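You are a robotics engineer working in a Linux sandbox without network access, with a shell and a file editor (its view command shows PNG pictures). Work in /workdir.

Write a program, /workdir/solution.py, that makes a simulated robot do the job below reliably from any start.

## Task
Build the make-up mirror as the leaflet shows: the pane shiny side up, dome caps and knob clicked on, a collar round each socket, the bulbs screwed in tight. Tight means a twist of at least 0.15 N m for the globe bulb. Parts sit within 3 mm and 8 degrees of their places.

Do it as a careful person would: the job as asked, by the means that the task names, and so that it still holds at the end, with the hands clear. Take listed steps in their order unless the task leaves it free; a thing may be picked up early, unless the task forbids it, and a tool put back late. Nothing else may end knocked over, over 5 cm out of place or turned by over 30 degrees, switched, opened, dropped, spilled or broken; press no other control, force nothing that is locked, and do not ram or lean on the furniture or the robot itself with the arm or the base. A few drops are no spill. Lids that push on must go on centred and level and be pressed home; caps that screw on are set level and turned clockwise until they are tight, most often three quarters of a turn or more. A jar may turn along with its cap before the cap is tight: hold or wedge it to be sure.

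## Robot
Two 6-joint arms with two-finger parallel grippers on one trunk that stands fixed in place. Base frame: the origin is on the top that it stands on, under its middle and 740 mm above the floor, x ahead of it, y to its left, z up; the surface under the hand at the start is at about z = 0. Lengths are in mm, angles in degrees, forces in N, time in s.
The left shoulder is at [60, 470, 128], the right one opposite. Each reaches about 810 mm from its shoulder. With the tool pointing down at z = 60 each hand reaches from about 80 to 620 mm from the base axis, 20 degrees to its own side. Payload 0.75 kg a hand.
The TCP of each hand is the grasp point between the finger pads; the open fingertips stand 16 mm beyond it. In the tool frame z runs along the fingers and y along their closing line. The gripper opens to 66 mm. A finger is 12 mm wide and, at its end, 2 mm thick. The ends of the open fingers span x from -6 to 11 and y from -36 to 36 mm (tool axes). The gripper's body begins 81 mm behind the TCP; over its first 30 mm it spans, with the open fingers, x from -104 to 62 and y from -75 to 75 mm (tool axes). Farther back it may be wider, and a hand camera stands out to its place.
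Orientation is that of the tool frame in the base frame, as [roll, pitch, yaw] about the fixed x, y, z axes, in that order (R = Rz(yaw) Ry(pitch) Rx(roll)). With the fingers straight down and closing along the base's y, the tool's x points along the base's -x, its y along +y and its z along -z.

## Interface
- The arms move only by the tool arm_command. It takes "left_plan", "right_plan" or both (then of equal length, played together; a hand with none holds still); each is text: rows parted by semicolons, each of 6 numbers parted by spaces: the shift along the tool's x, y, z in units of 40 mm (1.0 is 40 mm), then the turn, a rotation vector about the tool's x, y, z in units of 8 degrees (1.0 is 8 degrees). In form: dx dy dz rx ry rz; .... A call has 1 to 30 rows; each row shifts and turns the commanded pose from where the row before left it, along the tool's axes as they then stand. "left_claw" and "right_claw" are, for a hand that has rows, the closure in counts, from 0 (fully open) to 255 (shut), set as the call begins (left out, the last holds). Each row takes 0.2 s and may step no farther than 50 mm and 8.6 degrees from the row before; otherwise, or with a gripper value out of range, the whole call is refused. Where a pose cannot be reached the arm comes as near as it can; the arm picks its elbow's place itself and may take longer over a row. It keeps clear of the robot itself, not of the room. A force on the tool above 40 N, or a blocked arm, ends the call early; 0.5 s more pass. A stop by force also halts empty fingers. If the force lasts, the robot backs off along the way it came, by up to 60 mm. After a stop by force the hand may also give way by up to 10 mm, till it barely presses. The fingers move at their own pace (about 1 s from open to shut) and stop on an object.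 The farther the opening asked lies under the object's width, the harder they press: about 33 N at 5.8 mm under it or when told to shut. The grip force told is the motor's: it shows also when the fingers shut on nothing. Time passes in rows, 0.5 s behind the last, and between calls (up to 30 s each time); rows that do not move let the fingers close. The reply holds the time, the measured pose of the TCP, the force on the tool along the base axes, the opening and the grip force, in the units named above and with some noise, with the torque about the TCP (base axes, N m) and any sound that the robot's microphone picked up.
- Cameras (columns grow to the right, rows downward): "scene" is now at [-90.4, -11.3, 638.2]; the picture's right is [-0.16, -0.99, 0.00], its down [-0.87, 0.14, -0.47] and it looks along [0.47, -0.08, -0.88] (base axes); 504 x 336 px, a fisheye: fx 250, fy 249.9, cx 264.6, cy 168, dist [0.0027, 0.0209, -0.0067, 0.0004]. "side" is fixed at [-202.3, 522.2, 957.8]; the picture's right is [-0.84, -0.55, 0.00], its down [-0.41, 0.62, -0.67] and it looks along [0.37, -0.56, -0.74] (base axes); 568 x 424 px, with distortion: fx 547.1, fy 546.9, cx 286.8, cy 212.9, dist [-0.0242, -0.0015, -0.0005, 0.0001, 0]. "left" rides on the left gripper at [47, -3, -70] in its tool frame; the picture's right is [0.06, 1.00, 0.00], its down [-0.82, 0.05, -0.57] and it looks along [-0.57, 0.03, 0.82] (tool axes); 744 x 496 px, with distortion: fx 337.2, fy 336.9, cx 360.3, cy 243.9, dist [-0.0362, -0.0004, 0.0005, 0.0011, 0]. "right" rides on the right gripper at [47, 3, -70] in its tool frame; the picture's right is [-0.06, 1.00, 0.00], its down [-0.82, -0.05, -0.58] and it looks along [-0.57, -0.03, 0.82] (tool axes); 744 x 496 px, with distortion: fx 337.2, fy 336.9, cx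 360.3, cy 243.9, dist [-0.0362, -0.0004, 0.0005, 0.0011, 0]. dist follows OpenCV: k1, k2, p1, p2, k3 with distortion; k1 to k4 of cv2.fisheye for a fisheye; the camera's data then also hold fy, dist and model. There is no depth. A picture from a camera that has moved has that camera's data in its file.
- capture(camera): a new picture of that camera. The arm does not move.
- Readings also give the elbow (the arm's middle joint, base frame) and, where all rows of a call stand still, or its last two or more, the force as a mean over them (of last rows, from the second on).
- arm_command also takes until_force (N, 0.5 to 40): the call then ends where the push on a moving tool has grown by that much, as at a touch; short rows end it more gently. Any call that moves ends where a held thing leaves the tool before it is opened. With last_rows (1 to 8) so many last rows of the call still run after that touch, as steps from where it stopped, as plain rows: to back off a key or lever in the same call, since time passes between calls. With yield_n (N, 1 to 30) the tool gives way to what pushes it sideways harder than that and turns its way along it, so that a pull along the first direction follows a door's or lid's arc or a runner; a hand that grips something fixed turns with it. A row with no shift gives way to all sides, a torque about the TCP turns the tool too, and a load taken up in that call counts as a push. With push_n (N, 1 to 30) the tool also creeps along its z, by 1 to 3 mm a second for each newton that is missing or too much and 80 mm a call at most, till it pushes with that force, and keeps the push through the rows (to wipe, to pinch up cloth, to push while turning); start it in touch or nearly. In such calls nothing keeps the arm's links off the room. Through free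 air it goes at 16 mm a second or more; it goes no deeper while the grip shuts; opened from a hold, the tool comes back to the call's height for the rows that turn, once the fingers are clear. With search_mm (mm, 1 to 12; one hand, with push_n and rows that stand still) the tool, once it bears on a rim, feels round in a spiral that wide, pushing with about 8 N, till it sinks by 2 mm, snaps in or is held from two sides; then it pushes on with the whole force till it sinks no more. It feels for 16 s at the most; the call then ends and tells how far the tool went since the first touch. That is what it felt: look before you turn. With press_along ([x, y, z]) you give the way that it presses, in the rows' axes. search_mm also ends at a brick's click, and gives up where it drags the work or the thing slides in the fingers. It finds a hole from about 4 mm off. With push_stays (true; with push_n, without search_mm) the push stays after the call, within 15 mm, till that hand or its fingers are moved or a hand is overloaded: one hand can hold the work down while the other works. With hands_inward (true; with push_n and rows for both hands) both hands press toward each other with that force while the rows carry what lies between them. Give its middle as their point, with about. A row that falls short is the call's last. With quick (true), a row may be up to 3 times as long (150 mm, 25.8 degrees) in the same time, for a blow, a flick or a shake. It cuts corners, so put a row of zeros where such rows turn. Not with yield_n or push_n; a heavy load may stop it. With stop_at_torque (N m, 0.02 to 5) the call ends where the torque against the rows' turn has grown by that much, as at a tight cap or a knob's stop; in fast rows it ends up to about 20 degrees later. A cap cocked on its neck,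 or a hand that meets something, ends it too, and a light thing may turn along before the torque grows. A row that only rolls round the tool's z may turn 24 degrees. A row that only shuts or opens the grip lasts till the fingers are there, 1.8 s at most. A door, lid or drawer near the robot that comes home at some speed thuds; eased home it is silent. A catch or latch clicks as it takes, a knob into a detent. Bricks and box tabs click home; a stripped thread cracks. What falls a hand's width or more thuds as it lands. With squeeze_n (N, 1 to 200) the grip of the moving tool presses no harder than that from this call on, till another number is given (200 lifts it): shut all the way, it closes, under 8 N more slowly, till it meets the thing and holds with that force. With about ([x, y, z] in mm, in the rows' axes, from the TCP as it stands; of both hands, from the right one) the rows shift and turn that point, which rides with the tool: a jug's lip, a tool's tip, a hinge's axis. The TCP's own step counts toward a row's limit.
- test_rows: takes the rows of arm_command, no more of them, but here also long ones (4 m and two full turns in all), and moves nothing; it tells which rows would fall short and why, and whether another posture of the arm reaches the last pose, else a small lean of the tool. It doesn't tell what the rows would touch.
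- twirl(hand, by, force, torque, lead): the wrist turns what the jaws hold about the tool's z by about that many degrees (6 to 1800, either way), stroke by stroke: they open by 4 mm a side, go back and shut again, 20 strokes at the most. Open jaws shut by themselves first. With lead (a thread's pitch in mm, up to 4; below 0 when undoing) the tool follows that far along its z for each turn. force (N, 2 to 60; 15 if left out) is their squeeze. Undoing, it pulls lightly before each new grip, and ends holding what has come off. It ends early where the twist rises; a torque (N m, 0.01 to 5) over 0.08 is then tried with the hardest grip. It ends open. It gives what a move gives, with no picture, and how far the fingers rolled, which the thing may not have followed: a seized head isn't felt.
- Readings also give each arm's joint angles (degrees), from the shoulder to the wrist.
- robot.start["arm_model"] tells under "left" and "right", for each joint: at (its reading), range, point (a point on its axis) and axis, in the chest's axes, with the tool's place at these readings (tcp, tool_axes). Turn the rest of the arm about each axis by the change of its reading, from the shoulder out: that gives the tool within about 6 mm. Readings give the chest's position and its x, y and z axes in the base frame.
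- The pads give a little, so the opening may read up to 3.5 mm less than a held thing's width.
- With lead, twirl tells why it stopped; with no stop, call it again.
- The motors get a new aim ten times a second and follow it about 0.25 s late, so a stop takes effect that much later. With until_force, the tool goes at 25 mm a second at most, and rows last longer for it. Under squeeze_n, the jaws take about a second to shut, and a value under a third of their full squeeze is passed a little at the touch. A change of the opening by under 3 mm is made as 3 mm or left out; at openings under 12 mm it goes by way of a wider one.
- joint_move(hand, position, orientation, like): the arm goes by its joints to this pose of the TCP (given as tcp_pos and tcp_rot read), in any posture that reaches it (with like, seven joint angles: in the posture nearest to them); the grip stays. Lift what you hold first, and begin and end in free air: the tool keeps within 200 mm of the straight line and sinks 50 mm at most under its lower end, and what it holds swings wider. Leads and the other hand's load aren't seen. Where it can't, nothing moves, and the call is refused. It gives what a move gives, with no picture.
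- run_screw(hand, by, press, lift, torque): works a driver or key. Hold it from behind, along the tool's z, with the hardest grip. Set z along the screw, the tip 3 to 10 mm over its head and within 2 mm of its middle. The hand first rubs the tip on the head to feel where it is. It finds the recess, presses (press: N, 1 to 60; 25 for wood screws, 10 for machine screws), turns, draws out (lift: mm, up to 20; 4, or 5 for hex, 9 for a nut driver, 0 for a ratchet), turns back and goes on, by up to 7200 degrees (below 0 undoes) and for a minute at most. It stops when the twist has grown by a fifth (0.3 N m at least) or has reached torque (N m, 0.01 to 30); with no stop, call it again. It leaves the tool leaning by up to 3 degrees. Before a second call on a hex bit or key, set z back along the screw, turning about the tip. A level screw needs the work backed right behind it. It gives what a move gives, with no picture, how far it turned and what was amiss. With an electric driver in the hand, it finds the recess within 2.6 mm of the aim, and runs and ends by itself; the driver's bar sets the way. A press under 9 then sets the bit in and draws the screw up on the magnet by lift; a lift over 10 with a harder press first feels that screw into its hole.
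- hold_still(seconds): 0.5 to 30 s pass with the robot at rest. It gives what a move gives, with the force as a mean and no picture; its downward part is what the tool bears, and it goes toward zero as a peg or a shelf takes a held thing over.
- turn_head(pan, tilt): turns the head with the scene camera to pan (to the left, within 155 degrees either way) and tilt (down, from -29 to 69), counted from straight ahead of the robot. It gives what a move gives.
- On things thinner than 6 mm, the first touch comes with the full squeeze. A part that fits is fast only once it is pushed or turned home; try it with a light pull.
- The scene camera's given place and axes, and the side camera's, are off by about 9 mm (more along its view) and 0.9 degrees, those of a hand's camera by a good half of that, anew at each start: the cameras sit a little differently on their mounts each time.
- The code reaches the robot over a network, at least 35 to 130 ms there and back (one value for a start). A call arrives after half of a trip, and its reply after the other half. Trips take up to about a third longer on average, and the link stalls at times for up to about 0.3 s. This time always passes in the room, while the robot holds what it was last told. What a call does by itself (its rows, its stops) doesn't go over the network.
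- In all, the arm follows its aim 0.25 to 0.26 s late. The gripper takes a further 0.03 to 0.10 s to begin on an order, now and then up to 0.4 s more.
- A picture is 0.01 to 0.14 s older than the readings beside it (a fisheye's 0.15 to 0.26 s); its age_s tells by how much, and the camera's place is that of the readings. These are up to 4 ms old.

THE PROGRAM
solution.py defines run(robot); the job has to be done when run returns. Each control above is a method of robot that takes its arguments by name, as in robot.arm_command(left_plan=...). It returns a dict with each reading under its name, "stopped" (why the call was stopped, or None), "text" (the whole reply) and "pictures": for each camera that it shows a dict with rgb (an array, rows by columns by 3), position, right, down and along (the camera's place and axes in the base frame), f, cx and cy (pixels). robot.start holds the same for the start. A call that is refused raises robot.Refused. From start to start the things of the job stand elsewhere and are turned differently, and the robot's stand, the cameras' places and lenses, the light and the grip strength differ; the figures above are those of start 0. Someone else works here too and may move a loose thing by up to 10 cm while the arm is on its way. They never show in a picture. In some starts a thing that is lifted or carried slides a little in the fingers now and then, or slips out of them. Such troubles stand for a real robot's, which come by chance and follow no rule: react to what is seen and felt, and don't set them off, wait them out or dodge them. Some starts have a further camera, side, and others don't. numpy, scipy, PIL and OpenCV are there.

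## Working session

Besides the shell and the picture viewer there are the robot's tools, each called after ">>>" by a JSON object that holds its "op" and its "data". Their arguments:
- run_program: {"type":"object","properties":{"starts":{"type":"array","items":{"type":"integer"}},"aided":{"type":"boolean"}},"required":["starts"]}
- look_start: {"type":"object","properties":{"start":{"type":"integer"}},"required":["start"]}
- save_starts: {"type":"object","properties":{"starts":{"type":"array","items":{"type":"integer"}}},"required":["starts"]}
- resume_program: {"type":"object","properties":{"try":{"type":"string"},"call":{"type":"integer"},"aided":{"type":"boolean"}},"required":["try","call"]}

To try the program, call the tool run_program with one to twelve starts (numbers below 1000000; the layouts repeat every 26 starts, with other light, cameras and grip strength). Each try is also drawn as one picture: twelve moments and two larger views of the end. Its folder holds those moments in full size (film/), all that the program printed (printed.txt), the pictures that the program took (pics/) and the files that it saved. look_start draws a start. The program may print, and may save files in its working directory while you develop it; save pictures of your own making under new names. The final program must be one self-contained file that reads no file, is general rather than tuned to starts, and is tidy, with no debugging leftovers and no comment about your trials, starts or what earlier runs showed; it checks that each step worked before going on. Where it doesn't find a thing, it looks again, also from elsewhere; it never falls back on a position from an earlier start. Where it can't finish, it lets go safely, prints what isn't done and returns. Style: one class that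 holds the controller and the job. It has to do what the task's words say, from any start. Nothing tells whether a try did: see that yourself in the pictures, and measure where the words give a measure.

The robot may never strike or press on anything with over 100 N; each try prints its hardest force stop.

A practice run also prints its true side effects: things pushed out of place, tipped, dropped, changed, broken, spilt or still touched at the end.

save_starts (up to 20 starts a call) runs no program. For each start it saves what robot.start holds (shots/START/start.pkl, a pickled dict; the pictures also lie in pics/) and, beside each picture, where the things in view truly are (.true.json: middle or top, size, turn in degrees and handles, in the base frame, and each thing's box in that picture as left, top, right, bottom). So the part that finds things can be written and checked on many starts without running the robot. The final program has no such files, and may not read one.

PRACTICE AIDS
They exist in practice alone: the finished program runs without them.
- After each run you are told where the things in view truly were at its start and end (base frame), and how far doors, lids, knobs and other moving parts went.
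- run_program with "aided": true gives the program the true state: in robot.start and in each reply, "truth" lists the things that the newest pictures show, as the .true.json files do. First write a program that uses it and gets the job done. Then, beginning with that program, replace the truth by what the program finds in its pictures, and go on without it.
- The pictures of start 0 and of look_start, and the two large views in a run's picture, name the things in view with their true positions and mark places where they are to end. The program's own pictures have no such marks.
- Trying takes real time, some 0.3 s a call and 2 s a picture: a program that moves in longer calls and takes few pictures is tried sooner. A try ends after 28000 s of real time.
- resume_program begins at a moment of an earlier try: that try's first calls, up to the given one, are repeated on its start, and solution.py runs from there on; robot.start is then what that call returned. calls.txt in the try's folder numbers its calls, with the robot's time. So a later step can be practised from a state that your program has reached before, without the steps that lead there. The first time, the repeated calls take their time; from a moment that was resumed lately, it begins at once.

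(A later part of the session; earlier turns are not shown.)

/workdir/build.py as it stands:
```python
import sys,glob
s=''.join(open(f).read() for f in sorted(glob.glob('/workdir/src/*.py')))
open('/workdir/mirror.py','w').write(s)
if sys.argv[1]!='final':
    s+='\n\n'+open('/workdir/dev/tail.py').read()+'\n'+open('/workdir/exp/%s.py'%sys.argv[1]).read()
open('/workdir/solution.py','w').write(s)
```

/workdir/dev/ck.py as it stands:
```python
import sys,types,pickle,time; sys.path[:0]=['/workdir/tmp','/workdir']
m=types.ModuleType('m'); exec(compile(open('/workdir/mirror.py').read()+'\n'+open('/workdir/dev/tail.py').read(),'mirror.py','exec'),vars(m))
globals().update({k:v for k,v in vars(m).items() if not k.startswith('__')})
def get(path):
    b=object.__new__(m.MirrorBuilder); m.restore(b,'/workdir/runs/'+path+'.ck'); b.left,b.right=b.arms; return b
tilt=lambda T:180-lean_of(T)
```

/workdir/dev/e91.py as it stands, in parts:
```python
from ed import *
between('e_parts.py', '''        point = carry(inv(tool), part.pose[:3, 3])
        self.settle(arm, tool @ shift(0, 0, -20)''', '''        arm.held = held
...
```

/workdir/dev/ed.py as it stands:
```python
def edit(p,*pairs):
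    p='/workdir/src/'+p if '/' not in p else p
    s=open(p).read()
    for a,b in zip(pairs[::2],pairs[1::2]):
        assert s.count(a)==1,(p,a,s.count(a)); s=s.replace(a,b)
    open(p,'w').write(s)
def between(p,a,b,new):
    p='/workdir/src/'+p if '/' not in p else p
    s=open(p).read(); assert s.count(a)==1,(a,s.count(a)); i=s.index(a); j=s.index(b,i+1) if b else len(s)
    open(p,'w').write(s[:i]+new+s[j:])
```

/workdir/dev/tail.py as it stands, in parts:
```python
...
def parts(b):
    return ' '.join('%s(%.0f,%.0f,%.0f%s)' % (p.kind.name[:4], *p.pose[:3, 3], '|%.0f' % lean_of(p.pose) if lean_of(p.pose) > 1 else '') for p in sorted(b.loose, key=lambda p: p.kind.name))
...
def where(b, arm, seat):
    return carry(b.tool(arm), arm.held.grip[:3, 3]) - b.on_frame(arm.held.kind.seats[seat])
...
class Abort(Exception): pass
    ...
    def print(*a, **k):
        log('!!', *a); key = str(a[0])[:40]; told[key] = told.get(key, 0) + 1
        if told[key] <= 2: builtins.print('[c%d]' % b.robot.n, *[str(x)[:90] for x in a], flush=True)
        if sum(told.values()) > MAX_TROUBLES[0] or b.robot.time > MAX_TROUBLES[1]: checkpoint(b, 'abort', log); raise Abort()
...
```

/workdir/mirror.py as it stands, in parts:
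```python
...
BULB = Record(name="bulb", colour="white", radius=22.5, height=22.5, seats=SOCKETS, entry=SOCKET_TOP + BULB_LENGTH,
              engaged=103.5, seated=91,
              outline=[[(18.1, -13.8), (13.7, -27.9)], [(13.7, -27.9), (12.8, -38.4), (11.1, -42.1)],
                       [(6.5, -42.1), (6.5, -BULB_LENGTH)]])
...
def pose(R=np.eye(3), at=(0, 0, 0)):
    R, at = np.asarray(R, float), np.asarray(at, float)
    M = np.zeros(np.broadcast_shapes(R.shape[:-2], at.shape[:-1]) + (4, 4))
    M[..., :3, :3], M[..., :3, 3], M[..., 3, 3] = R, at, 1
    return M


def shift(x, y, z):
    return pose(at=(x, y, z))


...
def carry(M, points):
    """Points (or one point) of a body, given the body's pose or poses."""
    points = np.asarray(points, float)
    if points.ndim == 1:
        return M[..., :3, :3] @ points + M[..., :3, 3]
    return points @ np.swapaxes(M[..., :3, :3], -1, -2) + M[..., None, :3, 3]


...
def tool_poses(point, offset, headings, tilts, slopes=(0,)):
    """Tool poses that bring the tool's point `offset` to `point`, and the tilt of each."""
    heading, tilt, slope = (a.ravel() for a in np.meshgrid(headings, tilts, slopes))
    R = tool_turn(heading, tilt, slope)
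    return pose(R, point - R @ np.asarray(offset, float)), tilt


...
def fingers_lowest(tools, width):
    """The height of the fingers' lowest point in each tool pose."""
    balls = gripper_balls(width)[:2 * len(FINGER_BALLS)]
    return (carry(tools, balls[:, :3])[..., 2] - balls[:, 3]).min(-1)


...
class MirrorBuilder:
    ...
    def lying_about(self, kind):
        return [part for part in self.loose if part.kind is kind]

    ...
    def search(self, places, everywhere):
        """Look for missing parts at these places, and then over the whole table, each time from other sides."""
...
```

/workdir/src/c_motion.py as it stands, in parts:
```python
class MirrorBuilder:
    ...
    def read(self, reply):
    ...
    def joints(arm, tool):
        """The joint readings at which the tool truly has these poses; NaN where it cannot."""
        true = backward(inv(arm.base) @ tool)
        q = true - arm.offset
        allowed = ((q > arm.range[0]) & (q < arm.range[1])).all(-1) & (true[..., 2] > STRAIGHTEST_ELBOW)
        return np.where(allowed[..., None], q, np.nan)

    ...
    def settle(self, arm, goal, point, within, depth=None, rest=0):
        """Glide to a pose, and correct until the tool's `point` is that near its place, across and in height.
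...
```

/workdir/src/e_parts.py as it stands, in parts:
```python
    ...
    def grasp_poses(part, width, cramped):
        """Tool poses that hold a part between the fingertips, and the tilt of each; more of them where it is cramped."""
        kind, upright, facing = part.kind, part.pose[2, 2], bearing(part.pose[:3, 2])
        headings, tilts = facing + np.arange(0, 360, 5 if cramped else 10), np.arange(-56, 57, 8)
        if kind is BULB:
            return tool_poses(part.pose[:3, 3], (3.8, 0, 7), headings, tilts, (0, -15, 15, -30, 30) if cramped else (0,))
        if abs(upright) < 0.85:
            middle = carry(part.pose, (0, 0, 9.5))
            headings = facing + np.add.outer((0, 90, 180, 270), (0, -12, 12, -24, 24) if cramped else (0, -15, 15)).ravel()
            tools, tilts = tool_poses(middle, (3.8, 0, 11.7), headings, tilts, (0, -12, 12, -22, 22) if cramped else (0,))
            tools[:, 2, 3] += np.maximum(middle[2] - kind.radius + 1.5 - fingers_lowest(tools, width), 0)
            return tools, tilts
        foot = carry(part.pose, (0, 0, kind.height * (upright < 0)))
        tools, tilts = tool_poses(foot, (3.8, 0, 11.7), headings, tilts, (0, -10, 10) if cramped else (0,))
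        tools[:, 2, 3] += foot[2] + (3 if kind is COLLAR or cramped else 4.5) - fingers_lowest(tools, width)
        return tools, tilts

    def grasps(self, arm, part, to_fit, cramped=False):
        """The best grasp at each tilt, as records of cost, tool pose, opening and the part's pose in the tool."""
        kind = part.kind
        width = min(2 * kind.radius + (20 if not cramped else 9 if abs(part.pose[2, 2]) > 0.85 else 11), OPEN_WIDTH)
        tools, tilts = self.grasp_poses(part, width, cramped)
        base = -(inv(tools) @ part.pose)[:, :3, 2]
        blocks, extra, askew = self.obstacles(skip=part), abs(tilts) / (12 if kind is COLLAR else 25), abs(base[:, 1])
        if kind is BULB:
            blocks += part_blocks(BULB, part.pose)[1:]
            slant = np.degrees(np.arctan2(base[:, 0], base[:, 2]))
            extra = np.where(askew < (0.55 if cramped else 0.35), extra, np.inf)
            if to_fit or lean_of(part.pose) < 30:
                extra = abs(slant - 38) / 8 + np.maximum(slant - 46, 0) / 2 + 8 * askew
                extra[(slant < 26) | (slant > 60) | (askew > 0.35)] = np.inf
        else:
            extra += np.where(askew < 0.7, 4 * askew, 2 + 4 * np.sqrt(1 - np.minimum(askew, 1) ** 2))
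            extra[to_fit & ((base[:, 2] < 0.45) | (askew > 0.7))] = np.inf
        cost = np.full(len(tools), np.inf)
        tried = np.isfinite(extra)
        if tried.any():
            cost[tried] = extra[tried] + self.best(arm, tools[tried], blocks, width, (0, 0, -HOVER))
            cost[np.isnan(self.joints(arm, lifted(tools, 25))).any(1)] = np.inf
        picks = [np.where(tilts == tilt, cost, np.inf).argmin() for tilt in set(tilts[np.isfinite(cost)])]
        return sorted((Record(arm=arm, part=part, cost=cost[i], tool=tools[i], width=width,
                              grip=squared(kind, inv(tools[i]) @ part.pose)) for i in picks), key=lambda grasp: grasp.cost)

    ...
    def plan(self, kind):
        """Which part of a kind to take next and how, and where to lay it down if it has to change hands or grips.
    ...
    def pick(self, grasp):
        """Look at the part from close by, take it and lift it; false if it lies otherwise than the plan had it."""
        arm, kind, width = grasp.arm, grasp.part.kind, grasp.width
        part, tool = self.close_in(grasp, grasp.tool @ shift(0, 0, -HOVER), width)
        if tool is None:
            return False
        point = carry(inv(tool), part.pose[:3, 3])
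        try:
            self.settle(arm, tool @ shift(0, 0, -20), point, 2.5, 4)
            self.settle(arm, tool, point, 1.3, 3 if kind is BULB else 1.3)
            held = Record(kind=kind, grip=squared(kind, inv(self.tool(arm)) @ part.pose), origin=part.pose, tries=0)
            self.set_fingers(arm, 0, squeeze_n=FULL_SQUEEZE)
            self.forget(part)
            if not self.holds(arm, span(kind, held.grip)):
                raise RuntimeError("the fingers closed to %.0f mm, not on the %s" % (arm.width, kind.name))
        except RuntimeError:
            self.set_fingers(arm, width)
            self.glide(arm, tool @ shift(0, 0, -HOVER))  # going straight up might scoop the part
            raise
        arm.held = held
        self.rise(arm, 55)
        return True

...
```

```bash
cd /workdir/dev; cat > d41.py <<'EOF'
import glob,re
for f in sorted(glob.glob('/workdir/runs/0[23][0-9]_start*/trace.txt')):
    L=open(f).read().split('\n'); kind=None
    for i,l in enumerate(L):
        w=l.split()
        if len(w)>4 and w[2]=='plan': kind=w[3]
        if 'search_mm' in l:
            nxt=next((x for x in L[i+1:] if '!!' in x or 'insert DONE' in x),'')
            print(f.split('/')[3],w[1],kind,re.search(r'\} (\[[^\]]*\])',l).group(1),nxt.split(']',1)[-1][:60])
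EOF
python d41.py; cat > d42.py <<'EOF'
import glob,re,numpy as np,sys
R={}
for f in sorted(glob.glob('/workdir/runs/%s_start*/trace.txt'%sys.argv[1])):
    kind=None;n=0
    for l in open(f):
        w=l.split()
        if len(w)<3: continue
        if w[2]=='plan' and len(w)>4: kind=w[3]
        if w[2]=='measure_grip': n=0
        if w[2]=='press' and w[3]=='3': n+=1
        if (w[2]=='insert' or 'does not enter' in l or 'not home' in l) and n: R.setdefault(kind,[]).append(n if w[2]=='insert' else 10); n=0
for k,v in R.items(): print(k,len(v),np.bincount(v,minlength=11)[1:])
EOF
python d42.py '02[0-9]'; python d42.py '03[0-9]'
```

```text
020_start50 c217] dome [-1.98 -1.28 54.64]  insert DONE seat 3
020_start50 c289] knob [-2.89 -1.37 36.13]  insert DONE seat 0
020_start50 c394] collar [ 0.41  0.41 50.05]  !! the collar does not enter its seat
020_start50 c412] collar [ 2.24  1.04 49.93]  !! the collar does not enter its seat
020_start50 c439] collar [ 3.5  12.13 49.79]  !! the collar does not enter its seat
020_start50 c481] collar [ 0.77 -0.12 46.31]  !! the collar is not home in its seat
020_start50 c518] collar [ 7.48  8.1  49.9 ]  !! the collar does not enter its seat
020_start50 c548] collar [ 3.78 10.27 49.53]  !! the collar does not enter its seat
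020_start50 c593] collar [-3.29 -1.87 32.81]  insert DONE seat 0
020_start50 c638] collar [-8.75 -0.4  48.69]  !! the collar does not enter its seat
020_start50 c660] collar [ 0.4  -2.21 40.89]  insert DONE seat 1
020_start50 c891] bulb [-3.39  0.56 99.97]  insert DONE seat 0
020_start50 c974] bulb [ -3.86   0.38 100.01]  insert DONE seat 2
020_start50 c1060] bulb [ -2.23   1.64 100.05]  insert DONE seat 1
020_start51 c324] collar [ 2.17  1.58 32.29]  insert DONE seat 4
020_start51 c410] collar [ 1.14  6.58 49.71]  !! the collar does not enter its seat
020_start51 c452] collar [ 1.25  5.18 50.38]  !! the collar does not enter its seat
020_start51 c486] collar [ 2.02  3.96 50.11]  !! the collar does not enter its seat
020_start51 c701] bulb [  1.31   0.78 100.06]  insert DONE seat 5
020_start52 c296] collar [ 0.43  1.06 44.05]  insert DONE seat 4
020_start52 c355] collar [ 0.48  2.06 33.72]  insert DONE seat 5
020_start52 c392] collar [-2.16 -0.6  32.44]  insert DONE seat 2
020_start52 c448] collar [ 0.04 -1.98 49.12]  !! the collar does not enter its seat
020_start52 c470] collar [-1.4   1.   33.31]  insert DONE seat 1
020_start52 c559] bulb [ -2.2   -1.98 106.93]  !! the bulb does not enter its seat
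020_start52 c588] bulb [  5.9  -10.29 107.84]  !! the bulb does not enter its seat
020_start52 c612] bulb [  7.28  -7.81 107.6 ]  !! the bulb does not enter its seat
020_start52 c816] bulb [ -4.72   5.03 103.73]  !! the bulb does not enter its seat
020_start52 c839] bulb [ -1.59  -0.76 100.64]  insert DONE seat 4
020_start52 c991] bulb [ -4.06  -1.83 106.37]  !! the bulb does not enter its seat
020_start52 c1019] bulb [  8.85  -5.38 105.43]  !! the bulb does not enter its seat
020_start52 c1042] bulb [ -0.67   4.43 101.37]  insert DONE seat 3
020_start53 c183] dome [-0.12  0.86 53.98]  insert DONE seat 1
020_start53 c341] collar [ 3.58  9.46 46.32]  !! the collar does not enter its seat
020_start53 c375] collar [-1.9   2.44 32.84]  insert DONE seat 4
020_start53 c411] collar [ 3.93  3.32 49.24]  !! the collar does not enter its seat
020_start53 c474] collar [-2.82  0.38 30.11]  insert DONE seat 1
020_start53 c517] collar [ 1.84  2.47 33.53]  insert DONE seat 2
020_start53 c912] bulb [ 1.83  1.93 99.87]  insert DONE seat 1
020_start54 c150] dome [ 0.3   0.93 53.27]  insert DONE seat 2
020_start54 c226] dome [-0.39  1.82 54.09]  insert DONE seat 0
020_start54 c383] collar [-7.36  4.65 49.59]  !! the collar does not enter its seat
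020_start54 c412] collar [-0.91  0.23 31.56]  insert DONE seat 3
020_start54 c753] bulb [ -0.96  -0.04 100.9 ]  insert DONE seat 3
020_start54 c923] bulb [ -3.69   3.52 101.85]  insert DONE seat 5
020_start55 c230] dome [-0.85 -0.06 54.2 ]  insert DONE seat 2
020_start55 c425] collar [ 1.58  2.06 44.49]  !! the collar does not enter its seat
020_start55 c458] collar [12.63  8.14 48.14]  !! the collar does not enter its seat
020_start55 c483] collar [-2.64  1.07 36.89]  insert DONE seat 2
020_start55 c535] collar [-4.08 -2.07 31.57]  insert DONE seat 0
020_start55 c661] bulb [ -0.73   2.64 100.38]  insert DONE seat 2
020_start55 c904] bulb [ -2.25   2.99 100.  ]  insert DONE seat 0
020_start56 c363] collar [ 0.77 -0.35 31.38]  insert DONE seat 1
020_start57 c240] collar [ 1.2   1.41 31.09]  insert DONE seat 5
020_start57 c314] collar [ 0.47  3.03 32.07]  insert DONE seat 3
020_start57 c378] collar [-0.93 -4.11 32.22]  insert DONE seat 0
020_start58 c378] collar [ 0.57  1.14 31.55]  insert DONE seat 5
020_start59 c256] collar [-2.09  0.23 47.78]  !! the collar does not enter its seat
020_start59 c288] collar [-0.35  0.5  31.23]  insert DONE seat 4
020_start59 c457] bulb [ -4.18   1.09 100.91]  insert DONE seat 5
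020_start60 c288] collar [ 0.61  2.82 32.74]  insert DONE seat 5
020_start60 c327] collar [ 1.44  2.18 31.7 ]  insert DONE seat 4
020_start61 c312] collar [-2.75  3.07 42.7 ]  !! the collar is not home in its seat
020_start61 c389] collar [-1.86 -0.1  39.69]  insert DONE seat 4
020_start61 c465] collar [-1.34  1.97 31.16]  insert DONE seat 3
020_start61 c548] collar [-0.87 -0.95 32.45]  insert DONE seat 1
020_start61 c590] bulb [ -7.67   2.27 104.1 ]  !! the bulb does not enter its seat
020_start61 c621] bulb [ -8.33   1.16 103.96]  !! the bulb does not enter its seat
020_start61 c776] bulb [  2.61   1.79 107.38]  !! the bulb does not enter its seat
020_start61 c802] bulb [11.29 -0.55 99.7 ]  !! the bulb does not enter its seat
020_start61 c831] bulb [ -2.31  -0.89 100.08]  insert DONE seat 4
020_start61 c959] bulb [ -0.56   4.34 100.86]  insert DONE seat 0
021_start50 c102] collar [ 1.23  0.38 30.63]  insert DONE seat 4
021_start50 c240] collar [-4.16 -1.83 32.38]  insert DONE seat 0
021_start51 c98] collar [ 0.98  2.28 32.46]  insert DONE seat 5
021_start51 c156] collar [ 0.99  2.51 32.05]  insert DONE seat 4
021_start55 c184] collar [-1.88  0.6  31.13]  insert DONE seat 0
022_start62 c602] bulb [  5.78  -0.5  106.99]  !! the bulb does not enter its seat
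022_start62 c779] bulb [-0.52  1.34 99.97]  insert DONE seat 2
022_start64 c290] collar [ 0.95  2.09 29.57]  insert DONE seat 3
022_start64 c330] collar [ 0.66  1.31 47.68]  !! the collar does not enter its seat
022_start64 c357] collar [ 1.84  4.32 49.75]  !! the collar does not enter its seat
022_start68 c664] bulb [-1.7   0.33 99.95]  insert DONE seat 2
022_start74 c343] collar [ 0.82  0.14 42.24]  insert DONE seat 1
022_start74 c376] collar [-0.46 -0.52 37.03]  insert DONE seat 0
023_start75 c453] collar [ 2.29  1.49 48.81]  !! the collar does not enter its seat
023_start75 c527] collar [-1.06 -0.78 31.76]  insert DONE seat 1
023_start77 c335] collar [ 1.18  0.93 39.23]  insert DONE seat 5
023_start78 c721] bulb [ 3.3  -8.42 89.1 ]  !! the bulb does not enter its seat
025_start18 c132] collar [-4.99  2.56 31.  ]  !! the collar does not enter its seat
025_start18 c207] collar [-1.    5.64 30.25]  !! the collar does not enter its seat
025_start18 c271] collar [-2.94  4.85 30.66]  !! the collar does not enter its seat
026_start27 c545] collar [ 3.66  1.87 44.49]  !! the collar does not enter its seat
026_start27 c1000] bulb [  1.34   3.34 105.4 ]  !! the bulb does not enter its seat
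026_start32 c247] dome [10.68  1.53 59.66]  !! the dome cap does not enter its seat
026_start45 c401] knob [ 3.11  1.57 47.  ]  !! the knob does not enter its seat
026_start45 c478] knob [ 2.08  3.24 47.17]  !! the knob does not enter its seat
026_start45 c543] knob [ 4.74  0.17 47.21]  !! the knob does not enter its seat
026_start45 c615] knob [-7.77  1.73 47.25]  !! the knob does not enter its seat
026_start45 c697] knob [ 3.56  2.05 47.35]  !! the knob does not enter its seat
026_start45 c764] knob [ 6.09 -0.95 47.12]  !! the knob does not enter its seat
026_start45 c823] knob [-0.39  1.08 47.21]  !! the knob does not enter its seat
026_start45 c898] knob [-3.23  1.01 47.41]  !! the knob does not enter its seat
026_start45 c994] knob [ 8.29  0.25 47.64]  !! the knob does not enter its seat
026_start45 c1058] knob [ 3.49  1.54 47.21]  !! the knob does not enter its seat
026_start45 c1135] knob [-7.39  2.23 47.34]  !! the knob does not enter its seat
026_start45 c1206] knob [ 3.06  2.42 47.  ]  !! the knob does not enter its seat
026_start45 c1298] knob [ 5.19  0.11 47.06]  !! the knob does not enter its seat
028_start88 c649] bulb [ -6.35  -2.11 102.86]  insert DONE seat 1
028_start88 c754] bulb [  4.2    6.31 106.4 ]  !! the bulb does not enter its seat
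028_start88 c809] bulb [ -4.45   0.69 101.97]  insert DONE seat 2
028_start88 c1038] bulb [ -2.33  -1.3  100.01]  insert DONE seat 2
031_start100 c338] collar [-0.57 -0.28 37.43]  insert DONE seat 1
031_start90 c339] collar [-2.   -1.44 31.91]  insert DONE seat 0
031_start93 c306] collar [-1.74  0.72 31.61]  insert DONE seat 3
031_start97 c251] knob [ 0.85 -0.18 35.6 ]  insert DONE seat 0
031_start99 c434] collar [ 0.75 -0.05 31.85]  insert DONE seat 1
032_start101 c246] dome [-0.04 -0.49 56.08]  insert DONE seat 3
032_start101 c462] collar [10.68  4.03 48.49]  !! the collar does not enter its seat
032_start103 c432] collar [-1.51 -1.61 43.03]  !! the collar is not home in its seat
032_start109 c412] collar [-0.05 -0.88 32.29]  insert DONE seat 2
dome 208 [164  21   4   8   1   1   5   0   0   4]
knob 63 [32  6  6  0  1  0  1  0  1 16]
collar 309 [162  55  48   3   8   1   3   1   2  26]
bulb 288 [221  24  26   0   0   0   0   0   3  14]
None 1 [0 0 1 0 0 0 0 0 0 0]
bulb 145 [128  11   5   0   1   0   0   0   0   0]
dome 96 [87  8  0  0  0  0  0  0  0  1]
knob 24 [19  2  1  1  0  0  0  0  1  0]
collar 146 [89 30 16  4  0  0  0  0  5  2]
```

```bash
cd /workdir/dev; cat > e93.py <<'EOF'
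from ed import *
edit('e_parts.py', '''            return tool_poses(part.pose[:3, 3], (3.8, 0, 7), headings, tilts, (0, -15, 15, -30, 30) if cramped else (0,))
''', '''            tools, tilts = tool_poses(part.pose[:3, 3], (3.8, 0, 7), headings, tilts, (0, -12, 12, -22, 22, -30, 30) if cramped else (0,))
            tools[:, 2, 3] += np.clip(6 - fingers_lowest(tools, width), 0, 3)
            return tools, tilts
''', '''            self.settle(arm, tool, point, 1.3, 3 if kind is BULB else 1.3)
''', '''            self.settle(arm, tool, point, *((1.8, 3) if kind is BULB else (1.3, 1.3)))
''')
EOF
python e93.py; cd ..; python build.py full; cd dev; cat > d43.py <<'EOF'
from ck import *
for run,at in (('031_start96',None),('032_start122',None)):
    b=get(run+'/step5'); print(run,parts(b))
    p=min(b.lying_about(BULB),key=lambda p:p.pose[0,3]); b.loose=[p]
    for d in (0,0),(-4,0),(-8,0),(4,0),(0,6),(0,-6):
        q=Record(kind=BULB,pose=shift(*d,0)@p.pose,doubt=200); b.loose=[q]; t=time.time()
        r=b.plan(BULB)
        if r is None: print(d,'none'); continue
        T=r.grasp.tool; print(d,q.pose[:3,3],'cost %.1f tilt %.0f slope %.0f low %.1f'%(r.cost,tilt(T),np.degrees(np.arcsin(T[2,1])),fingers_lowest(T,r.grasp.width)),carry(inv(T),q.pose[:3,3]),b.joints(r.grasp.arm,T),'%.1fs'%(time.time()-t))
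EOF
OMP_NUM_THREADS=1 python d43.py
```

```text
031_start96 bulb(7,-128,22|68) bulb(418,-247,66|3) bulb(618,-366,21|69) bulb(512,-359,21|71) bulb(318,-538,21|68) bulb(221,-339,22|69)
(0, 0) [   6.6  -128.34   22.06] cost 12.0 tilt 43 slope 30 low 2.3 [ 2.42 -1.5   9.2 ] [ 74.91  16.51 121.39  53.17  58.71   0.84] 3.0s
(-4, 0) [   2.6  -128.34   22.06] cost 12.3 tilt 48 slope 30 low 2.3 [ 5.47 -1.5   8.99] [ 74.17  11.22 133.73  74.26  48.39 -93.15] 2.7s
(-8, 0) [  -1.4  -128.34   22.06] cost 12.5 tilt 48 slope 30 low 2.3 [ 5.47 -1.5   8.99] [ 74.94  11.11 133.92  74.85  47.94 -93.08] 2.3s
(4, 0) [  10.6  -128.34   22.06] cost 11.8 tilt 43 slope 30 low 2.3 [ 2.42 -1.5   9.2 ] [ 74.26  16.64 121.18  52.81  59.1    0.6 ] 3.0s
(0, 6) [   6.6  -122.34   22.06] cost 12.2 tilt 48 slope 30 low 2.3 [ 5.47 -1.5   8.99] [ 73.7   12.09 132.27  73.47  48.83 -92.52] 2.5s
(0, -6) [   6.6  -134.34   22.06] cost 11.9 tilt 43 slope 30 low 2.3 [ 2.42 -1.5   9.2 ] [ 74.68  15.74 122.72  53.31  58.48   0.23] 3.0s
032_start122 bulb(519,-355,21|73) bulb(624,-365,23|74) bulb(425,-240,66|2) bulb(319,-530,22|78) bulb(228,-326,22|74) bulb(18,-109,25|64)
(0, 0) [  18.09 -109.14   24.62] cost 11.9 tilt 48 slope 30 low 5.0 [ 2.13 -1.5   8.99] [ 72.64  18.9  120.84  57.08  63.09   0.74] 2.9s
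(-4, 0) [  14.09 -109.14   24.62] cost 12.1 tilt 48 slope 30 low 5.0 [ 2.13 -1.5   8.99] [ 73.28  18.76 121.1   57.49  62.69   0.89] 2.8s
(-8, 0) [  10.09 -109.14   24.62] cost 12.3 tilt 48 slope 30 low 5.0 [ 2.13 -1.5   8.99] [ 73.91  18.61 121.36  57.91  62.28   1.05] 2.5s
(4, 0) [  22.09 -109.14   24.62] cost 11.6 tilt 43 slope 30 low 4.9 [ 2.42 -1.5   9.2 ] [ 74.22  15.61 122.2   53.89  58.04   1.21] 3.2s
(0, 6) [  18.09 -103.14   24.62] cost 12.1 tilt 48 slope 30 low 4.8 [ 5.47 -1.5   8.99] [ 73.54  12.64 130.52  70.68  50.98 -92.3 ] 2.9s
(0, -6) [  18.09 -115.14   24.62] cost 11.7 tilt 43 slope 30 low 4.9 [ 2.42 -1.5   9.2 ] [ 74.6   14.7  123.75  54.39  57.45   0.81] 2.9s
```

```bash
cd /workdir/dev; cat > e94.py <<'EOF'
from ed import *
edit('e_parts.py', '''            extra = np.where(askew < (0.55 if cramped else 0.35), extra, np.inf)
''', '''            extra += np.where(askew < (0.55 if cramped else 0.35), np.maximum(6 - fingers_lowest(tools, width), 0), np.inf)
''')
EOF
python e94.py; cd ..; python build.py full; cd dev; OMP_NUM_THREADS=1 python d43.py
```

```text
031_start96 bulb(7,-128,22|68) bulb(418,-247,66|3) bulb(618,-366,21|69) bulb(512,-359,21|71) bulb(318,-538,21|68) bulb(221,-339,22|69)
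(0, 0) [   6.6  -128.34   22.06] cost 14.5 tilt 45 slope 22 low 5.7 [ 2.01 -1.12  9.13] [ 75.45  22.14 113.02  46.58  69.05  10.57] 3.2s
(-4, 0) [   2.6  -128.34   22.06] cost 16.1 tilt 48 slope 30 low 2.3 [ 5.47 -1.5   8.99] [ 74.17  11.22 133.73  74.26  48.39 -93.15] 2.7s
(-8, 0) [  -1.4  -128.34   22.06] cost 16.3 tilt 48 slope 30 low 2.3 [ 5.47 -1.5   8.99] [ 74.94  11.11 133.92  74.85  47.94 -93.08] 2.4s
(4, 0) [  10.6  -128.34   22.06] cost 13.8 tilt 45 slope 22 low 5.7 [ 2.01 -1.12  9.13] [ 74.86  22.26 112.8   46.24  69.41  10.33] 3.1s
(0, 6) [   6.6  -122.34   22.06] cost 15.9 tilt 48 slope 30 low 2.3 [ 5.47 -1.5   8.99] [ 73.7   12.09 132.27  73.47  48.83 -92.52] 2.8s
(0, -6) [   6.6  -134.34   22.06] cost 13.4 tilt 45 slope 22 low 5.7 [ 2.01 -1.12  9.13] [ 75.25  21.36 114.43  46.63  68.7   10.  ] 3.0s
032_start122 bulb(519,-355,21|73) bulb(624,-365,23|74) bulb(425,-240,66|2) bulb(319,-530,22|78) bulb(228,-326,22|74) bulb(18,-109,25|64)
(0, 0) [  18.09 -109.14   24.62] cost 12.8 tilt 45 slope 22 low 6.0 [ 3.36 -0.27  7.52] [ 74.63  19.81 117.11  50.47  64.7   12.04] 2.9s
(-4, 0) [  14.09 -109.14   24.62] cost 12.9 tilt 61 slope 30 low 5.5 [ 5.95 -1.5   8.45] [  69.51   24.11  121.02   65.92   71.37 -111.57] 2.9s
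(-8, 0) [  10.09 -109.14   24.62] cost 13.1 tilt 61 slope 30 low 5.5 [ 5.95 -1.5   8.45] [  70.13   23.95  121.33   66.43   70.99 -111.56] 2.5s
(4, 0) [  22.09 -109.14   24.62] cost 12.4 tilt 45 slope 22 low 6.0 [ 3.36 -0.27  7.52] [ 74.02  19.95 116.86  50.11  65.08  11.83] 3.0s
(0, 6) [  18.09 -103.14   24.62] cost 12.8 tilt 61 slope 30 low 5.5 [ 5.95 -1.5   8.45] [  69.23   24.9   119.39   65.49   71.89 -110.86] 2.9s
(0, -6) [  18.09 -115.14   24.62] cost 12.2 tilt 45 slope 22 low 6.0 [ 3.36 -0.27  7.52] [ 74.38  19.04 118.47  50.54  64.43  11.43] 3.2s
```

```bash
cd /workdir; cp -r src src_v4; cat src/b_vision.py
```

```text
# ---- Pictures ----

def ramp(value, start, end):
    return np.clip((value - start) / (end - start), 0, 1)


def colours(picture):
    """The smoothed picture, its brightness, and how red and how yellow it is."""
    image = cv2.GaussianBlur(picture["rgb"].astype(np.float32), (0, 0), 0.7) + 6
    r, g, b = cv2.split(image)
    return image, (r + g + b) / 3, np.log(r / g), np.log(g / b)


def colour_cast(picture):
    """How far a camera's colours are off, judged by the green table."""
    _, light, red, yellow = colours(picture)
    lit = light > 80
    table = lit & (red < np.percentile(red[lit], 8) + 0.04)
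    return float(np.median(red[table])) + 0.145, float(np.median(yellow[table])) - 0.16


def camera_pose(picture):
    u, _, v = np.linalg.svd(np.array([picture["right"], picture["down"], picture["along"]]).T)
    return pose(u @ v, picture["position"])


def make_view(picture, cast, camera):
    """A picture with its lens, its pose and a soft mask for each colour of the job."""
    image, light, red, yellow = colours(picture)
    red, yellow = red - cast[0], yellow - cast[1]
    lit = ramp(light, 50, 70)
    green, pink = ramp(red, -0.04, -0.12), ramp(red, 0.09, 0.15) * ramp(yellow, 0.24, 0.16) * lit
    known = (green * lit * (yellow < 0.26) + pink)[::4, ::4] > 0.8
    light = light / (np.median((light / (1 + 0.55 * pink))[::4, ::4][known]) if known.sum() > 200 else 140)
    plain = (1 - green - pink) * ramp(red, 0.24, 0.14) * ramp(yellow, 0.6, 0.4)
    masks = dict(green=green, pink=pink, plain=plain, gold=ramp(yellow, 0.4, 0.8) * ramp(red, -0.1, 0.05),
                 wood=ramp(yellow, 0.2, 0.3) * ramp(yellow, 0.8, 0.6) * ramp(red, 0.08, 0.18),
                 white=plain * ramp(light, 0.65, 1.05), bright=np.minimum(light, 2),
                 dark=np.maximum(ramp(light, 0.55, 0.3), ramp(light, 0.85, 0.55) * plain))
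    return Record(image=image, masks=masks, pose=camera, hidden=np.zeros(light.shape, np.uint8),
                  focal=np.array([picture["f"], picture["fy"]]), centre=np.array([picture["cx"], picture["cy"]]),
                  lens=np.array(picture["dist"], float), fisheye=picture["model"] == "fisheye")


def pixels(view, points):
    """Where points in the camera's axes are seen."""
    k = view.lens
    if view.fisheye:
        radius = norm(points[..., :2], axis=-1) + 1e-9
        angle = np.arctan2(radius, points[..., 2])
        bent = angle * np.polyval([k[3], k[2], k[1], k[0], 1], angle ** 2)
        return points[..., :2] * (bent / radius)[..., None] * view.focal + view.centre
    xy = points[..., :2] / np.maximum(points[..., 2:], 1)
    x, y = xy[..., 0], xy[..., 1]
    r2 = np.minimum(x * x + y * y, 4)
    gain = 1 + r2 * (k[0] + r2 * (k[1] + r2 * k[4])) + np.clip(2 * k[2] * y + 2 * k[3] * x, -0.1, 0.1)
    return (xy * gain[..., None] + r2[..., None] * (k[3], k[2])) * view.focal + view.centre


def project(view, points, M=np.eye(4)):
    return pixels(view, carry(inv(view.pose) @ M, points))


def sight(view, pixel):
    """The direction in which a hand camera sees a pixel."""
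    K = np.array([[view.focal[0], 0, view.centre[0]], [0, view.focal[1], view.centre[1]], [0, 0, 1]])
    xy = cv2.undistortPoints(np.array([[pixel]], float), K, view.lens).ravel()
    return view.pose[:3, :3] @ unit(np.r_[xy, 1])


def sample(image, at, outside=None):
    at = np.clip(at, -9999, 9999).astype(np.float32)
    border = dict(borderMode=cv2.BORDER_REPLICATE) if outside is None else dict(borderValue=outside)
    return cv2.remap(image, at[..., 0], at[..., 1], cv2.INTER_LINEAR, **border)


def paint(view, mask, points, margin=0):
    """Fill the outline of a convex body into a mask."""
    seen = carry(inv(view.pose), points)
    seen = seen[seen[:, 2] > 5]
    if len(seen) > 2:
        hull = cv2.convexHull(np.clip(pixels(view, seen), -9999, 9999).round().astype(np.int32))
        cv2.fillConvexPoly(mask, hull, 1)
        if margin:
            cv2.polylines(mask, [hull], True, 1, 2 * margin)


def in_view(view, at):
    return sample(view.hidden, at[None], 1)[0] == 0


def search_from_above(view, image, height, half, yaws, rim=16):
    """The pose of the level rectangle that stands out best in a signed image, and its score (2 at best)."""
    grid = np.stack(np.meshgrid(np.arange(-100, 800, 4.), np.arange(-800, 800, 4.), [height], indexing="ij"), -1)[:, :, 0]
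    seen = carry(inv(view.pose), grid)
    above = sample(image * (view.hidden == 0), pixels(view, seen), 0) * (seen[..., 2] > 20)
    reach = np.arange(-(int(norm(half) + rim) // 4 + 2), int(norm(half) + rim) // 4 + 3) * 4.
    offsets = np.stack(np.meshgrid(reach, reach, indexing="ij"), -1)
    best = (-np.inf, None)
    for yaw in yaws:
        beyond = (abs(offsets @ spin(2, yaw)[:2, :2]) - half).max(-1)
        inside, band, around = beyond < 0, (beyond < 0) & (beyond > -rim), (beyond > 0) & (beyond < rim)
        template = (inside / inside.sum() + band / band.sum()) / 2 - around / around.sum()
        score = cv2.filter2D(above, -1, template.astype(np.float32), borderType=cv2.BORDER_CONSTANT)
        spot = np.unravel_index(score.argmax(), score.shape)
        if score[spot] > best[0]:
            best = (score[spot], pose(spin(2, yaw), grid[spot] * (1, 1, 0)))
    return best[1], best[0]


def search_frame(view, start, spread):
    """The pose near `start` at which the frame's pink board and gold border cover the picture best.

    spread: how far it may be off along and about the camera's axes.
    """
    rim = np.array([(s, t)[::order] for s in (-1, 1) for t in np.linspace(-1, 1, 9) for order in (1, -1)])
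    inside, border, outside = (np.c_[rim * (BOARD_HALF + beyond), np.full(len(rim), BORDER_TOP)] for beyond in (-9, 5, 24))
    dice, mean, spread = np.random.default_rng(0), np.zeros(6), np.array(spread, float)
    for blur in 9, 6, 4, 3, 2, 2:
        pink, gold = (cv2.GaussianBlur((2 * view.masks[colour] - 1) * (view.hidden == 0), (0, 0), blur) for colour in ("pink", "gold"))
        steps = mean + spread * dice.standard_normal((600, 6))
        poses = view.pose @ np.array([twist(step) for step in steps]) @ inv(view.pose) @ start
        score = sum(sample(image, project(view, points, poses), 0).sum(1) for image, points in ((pink, inside), (gold, border), (-pink, outside)))
        best = steps[np.argsort(-score)[:30]]
        mean, spread = best.mean(0), 1.2 * best.std(0)
    return poses[score.argmax()]


# ---- Outlines. A trace is (points of a body, points a little along the edge, points off the body, colour). ----

def line_trace(start, end, outward, colour, count=30):
    start, end = np.asarray(start, float), np.asarray(end, float)
    points = start + (np.arange(count)[:, None] + 0.5) / count * (end - start)
    return points, points + 0.1 * unit(end - start), points + 0.1 * np.asarray(outward), colour


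def ring_trace(radius, centre, outward, colour, count=24):
    points = ring(radius, centre, count)
    spoke = 0.1 * unit(points - centre)
    return points, points + np.cross((0, 0, 1), spoke), points + outward * spoke, colour


def some(trace, chosen):
    return trace[0][chosen], trace[1][chosen], trace[2][chosen], trace[3]


def hull_traces(view, M, pieces, shades):
    """The silhouette of a body that is made of convex pieces."""
    seen = [project(view, piece, M) for piece in pieces]
    hulls = [cv2.convexHull(at.astype(np.float32), returnPoints=False)[:, 0] for at in seen]
    traces = []
    for i, (piece, colour) in enumerate(zip(pieces, shades)):
        loop = np.r_[hulls[i], hulls[i][0]]
        length = np.r_[0, np.cumsum(norm(np.diff(seen[i][loop], axis=0), axis=1))] + 1e-9
        stops = np.linspace(0, length[-1], int(np.clip(length[-1] / 2.5, 16, 64)), endpoint=False)
        points, ahead, behind = (np.stack([np.interp((stops + d) % length[-1], length, c) for c in piece[loop].T], 1)
                                 for d in (0, 0.7, -0.7))
        at, free = project(view, points, M), np.ones(len(points), bool)
        for j in set(range(len(pieces))) - {i}:
            corners = seen[j][hulls[j]]
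            normal = unit(np.roll(corners, -1, 0) - corners) @ [[0, -1], [1, 0]]
            free &= (at @ normal.T - (corners * normal).sum(1)).max(1) > 0.3
        away = points + 0.1 * unit(points - piece.mean(0))
        traces.append(some((points, points + ahead - behind, away, colour), free))
    return traces


def part_pieces(view, M, kind):
    pieces = [np.vstack([ring(radius, (0, 0, z)) for radius, z in piece]) for piece in kind.outline]
    if kind is BULB:
        eye = carry(inv(M), view.pose[:3, 3])
        share = min(kind.radius / norm(eye), 0.9)
        facing = spin(2, bearing(eye)) @ spin(1, np.degrees(np.arccos(unit(eye)[2])))
        pieces.insert(0, kind.radius * ring(np.sqrt(1 - share ** 2), (0, 0, share), 48) @ facing.T)
    return pieces


def part_traces(view, M, kind):
    pieces = part_pieces(view, M, kind)
    traces = hull_traces(view, M, pieces, ["white"] * 3 + [None] if kind is BULB else [kind.colour])
    if kind is COLLAR and len(traces[0][0]) > 40:
        eye = carry(inv(M), view.pose[:3, 3])
        near, far = (kind.height, 0) if eye[2] > 0 else (0, kind.height)
        mouth, end = (ring_trace(COLLAR_BORE, np.array([0, 0, z]), -1, "gold", 32) for z in (near, far))
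        through = norm((end[0] + (eye - end[0]) * (near - far) / (eye[2] - far))[:, :2], axis=1) < COLLAR_BORE - 1
        traces += [mouth, some(end, through)]
    return traces


def body_traces(view, M, kind=BULB):
    """The silhouette of a bulb's globe or of another part's body."""
    return hull_traces(view, M, part_pieces(view, M, kind)[:1], [kind.colour])


def rack_traces(view, M):
    holes = [ring_trace(7.5, np.r_[hole, RACK_TOP], -1, None, 8) for hole in RACK_HOLES]
    return hull_traces(view, M, [box(RACK_HALF, 0, RACK_TOP)], ["wood"]) + holes


def rest_traces(view, M):
    """The pane's rest, whose pose is that of its top."""
    return hull_traces(view, M, [box(half, 0, top) + (x, 0, -REST_TOP) for x, half, top in REST_PIECES], ["wood"] * 3)


def leaflet_face(across, heights):
    return np.array([(z * LEAFLET_LEAN, y * LEAFLET_HALF_WIDTH, z) for y in across for z in heights])


def leaflet_traces(view, M):
    """The foot of the leaflet and the lower part of its sides."""
    sides = [line_trace(*leaflet_face([side], [10, 130]), (0, side, 0), "plain", 15) for side in (-1, 1)]
    return sides + [line_trace(*leaflet_face([-1, 1], [0]), (-1, 0, 0), "plain", 40)]


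def frame_traces(view, M, bare=True):
    """The frame's gold border and sockets, and the standoffs while no pane hides them."""
    eye, traces = carry(inv(M), view.pose[:3, 3]), []
    for axis, side, (outward, extra) in itertools.product((0, 1), (-1, 1), ((-1, 0), (1, BORDER_WIDTH))):
        across, along = side * np.eye(3)[axis], np.eye(3)[1 - axis] * BOARD_HALF[1 - axis]
        middle = across * (BOARD_HALF[axis] + extra) + (0, 0, BORDER_TOP)
        if (eye - middle) @ across * outward < 0:
            traces.append(line_trace(middle - along, middle + along, across * outward, "gold", 40))
    for socket in SOCKETS:
        top = np.r_[socket, SOCKET_TOP]
        rim = ring_trace(11, top, 1, "white")
        far = ((rim[0] - top) * (eye - rim[0])).sum(1) < 0
        traces += [ring_trace(7.3, top, -1, "bright"), some(rim, far)]
    for stud in STUDS if bare else []:
        standoff = np.vstack([ring(8, np.r_[stud, z]) for z in (BOARD_TOP, STANDOFF_TOP)])
        traces += hull_traces(view, M, [standoff], ["gold"])
    return traces


def pane_traces(view, M):
    """The outline of the pane and of its holes."""
    eye = carry(inv(M), view.pose[:3, 3])
    traces = [ring_trace(4.5, np.r_[hole, PANE_THICKNESS], -1, None, 12) for hole in HOLES]
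    for axis, side in itertools.product((0, 1), (-1, 1)):
        across, along = side * np.eye(3)[axis], np.eye(3)[1 - axis] * PANE_HALF[1 - axis]
        middle = across * PANE_HALF[axis] + (0, 0, PANE_THICKNESS * (eye @ across < PANE_HALF[axis]))
        traces.append(line_trace(middle - along, middle + along, across, "plain"))
    return traces


def find_edges(view, at, normal, colour, reach):
    """Along each normal, the nearest clear edge, by preference one where the colour ends; also whether there is one."""
    steps = np.arange(-reach - 2, reach + 2.01, 0.5)
    line = at[:, None] + normal[:, None] * steps[:, None]
    seen = sample(view.image, line)
    change = norm(seen[:, 5:-3] - seen[:, 3:-5], axis=2)
    steps, score = steps[4:-4], change * (sample(view.hidden, line[:, 4:-4], 1) == 0)
    if colour:
        mask = sample(view.masks[colour], line)
        score = score * np.clip(0.25 + mask[:, :-8] - mask[:, 8:], 0, 1)
    score = score * np.exp(-0.6 * (steps / reach) ** 2)
    row, best = np.arange(len(at)), np.clip(score.argmax(1), 2, len(steps) - 3)
    best = best + np.argmax([change[row, best + d] for d in (-1, 0, 1)], 0) - 1
    before, peak, after = (change[row, best + d] for d in (-1, 0, 1))
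    offset = steps[best] + np.clip((before - after) / np.minimum(before - 2 * peak + after, -1e-6), -2, 2) / 4
    return at + normal * offset[:, None], (score.max(1) > 1.5) & (peak >= before) & (peak >= after)


def fit(view, traces_of, start, spread, reaches, pivot=None):
    """Move a body from `start` until its outline lies on the picture's edges.

    spread: how far it may be off along and about the axes of `pivot` (the base's, at the body, if not given).
    Gives the pose, how many outline points agree and are visible, and the share that agree of those and of all.
    """
    pivot = pose(at=start[:3, 3]) if pivot is None else pivot
    spread, back, x = np.asarray(spread, float), inv(pivot) @ start, np.zeros(6)
    for reach in reaches:
        M, matches, total, visible = pivot @ twist(x * spread) @ back, [], 0, 0
        for points, ahead, away, colour in traces_of(view, M):
            if not len(points):
                continue
            at = project(view, points, M)
            free = in_view(view, at) & (carry(inv(view.pose) @ M, points)[:, 2] > 30)
            total, visible = total + len(at), visible + free.sum()
            if free.any():
                normal = unit(project(view, ahead, M) - at) @ [[0, -1], [1, 0]]
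                normal *= np.sign((normal * (project(view, away, M) - at)).sum(1))[:, None]
                found, clear = find_edges(view, at[free], normal[free], colour, reach)
                matches.append((points[free][clear], found[clear], normal[free][clear]))
        if sum(len(match[0]) for match in matches) < 6:
            return Record(pose=start, count=0, visible=visible, share=0, whole=0)
        points, found, normal = (np.concatenate(column) for column in zip(*matches))

        def misfit(y):
            return ((project(view, points, pivot @ twist(y * spread) @ back) - found) * normal).sum(1)

        x = solve(misfit, x, 3, reach / 4)
        count = (abs(misfit(x)) < np.maximum(0.9, 110 / norm(carry(inv(view.pose) @ M, points), axis=1))).sum()
    return Record(pose=pivot @ twist(x * spread) @ back, count=count, visible=visible, share=count / visible, whole=count / total)


def best_fit(results):
    return max(results, key=lambda seen: seen.count * seen.share, default=Record(count=0, share=0, whole=0))


def overlap(view, M, kind, image):
    """The sum of a signed image over a part's silhouette."""
    hulls = [cv2.convexHull(np.clip(project(view, piece, M), -999, 1999).round().astype(np.int32))
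             for piece in part_pieces(view, M, kind)]
    corners = np.vstack(hulls)[:, 0]
    low = np.clip(corners.min(0), 0, np.array(image.shape[::-1]) - 1)
    patch = image[low[1]:max(corners[:, 1].max(), low[1]) + 1, low[0]:max(corners[:, 0].max(), low[0]) + 1]
    mask = np.zeros(patch.shape, np.uint8)
    for hull in hulls:
        cv2.fillConvexPoly(mask, (hull - low).astype(np.int32), 1)
    return float((patch * mask).sum())


def finger_corners(brightest):
    """The pixels of FINGER_CORNERS, from the brightest that each pixel was in several pictures."""
    large = cv2.resize(brightest, None, fx=3, fy=3, interpolation=cv2.INTER_LINEAR)
    gap = np.median(large[450:900, 960:1260])
    outlines = cv2.findContours((large < (gap + 46) / 2).astype(np.uint8), cv2.RETR_EXTERNAL, cv2.CHAIN_APPROX_NONE)[0]
    fingers = sorted(sorted(outlines, key=cv2.contourArea)[-2:], key=lambda outline: outline[:, 0, 0].mean())
    corners = []
    for outline, inward in zip(fingers, (1, -1)):
        edge = (outline[:, 0] - 1) / 3
        first, second = edge[(edge @ (inward, -1)).argmax()], edge[(edge @ (inward, 0.08)).argmax()]
        a, b, tip = norm(edge - first, axis=1), norm(edge - second, axis=1), norm(first - second)
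        lines = []
        for near in (a > 7) & (a < 40) & (b > tip), (a > 3) & (b > 3) & (a + b < tip + 2), (b > 4) & (b < 40) & (a > tip):
            if near.sum() < 5:
                return None
            dx, dy, x, y = cv2.fitLine(edge[near].astype(np.float32), cv2.DIST_HUBER, 0, 0.01, 0.01).ravel()
            lines.append((dy, -dx, dx * y - dy * x))
        corners += [point[:2] / point[2] for point in (np.cross(lines[0], lines[1]), np.cross(lines[1], lines[2]))]
    return np.array(corners) if len(corners) == 4 else None


def finger_pieces(width):
    """Convex pieces that cover both fingers, in the tool's axes."""
    cuts = [[(x, y + width / 2, z) for x in (low, high) for y in (inner, outer)]
            for z, low, high, inner, outer in FINGER_CUTS]
    return [np.array(a + b) * (1, side, 1) for a, b in zip(cuts, cuts[1:]) for side in (-1, 1)]
```

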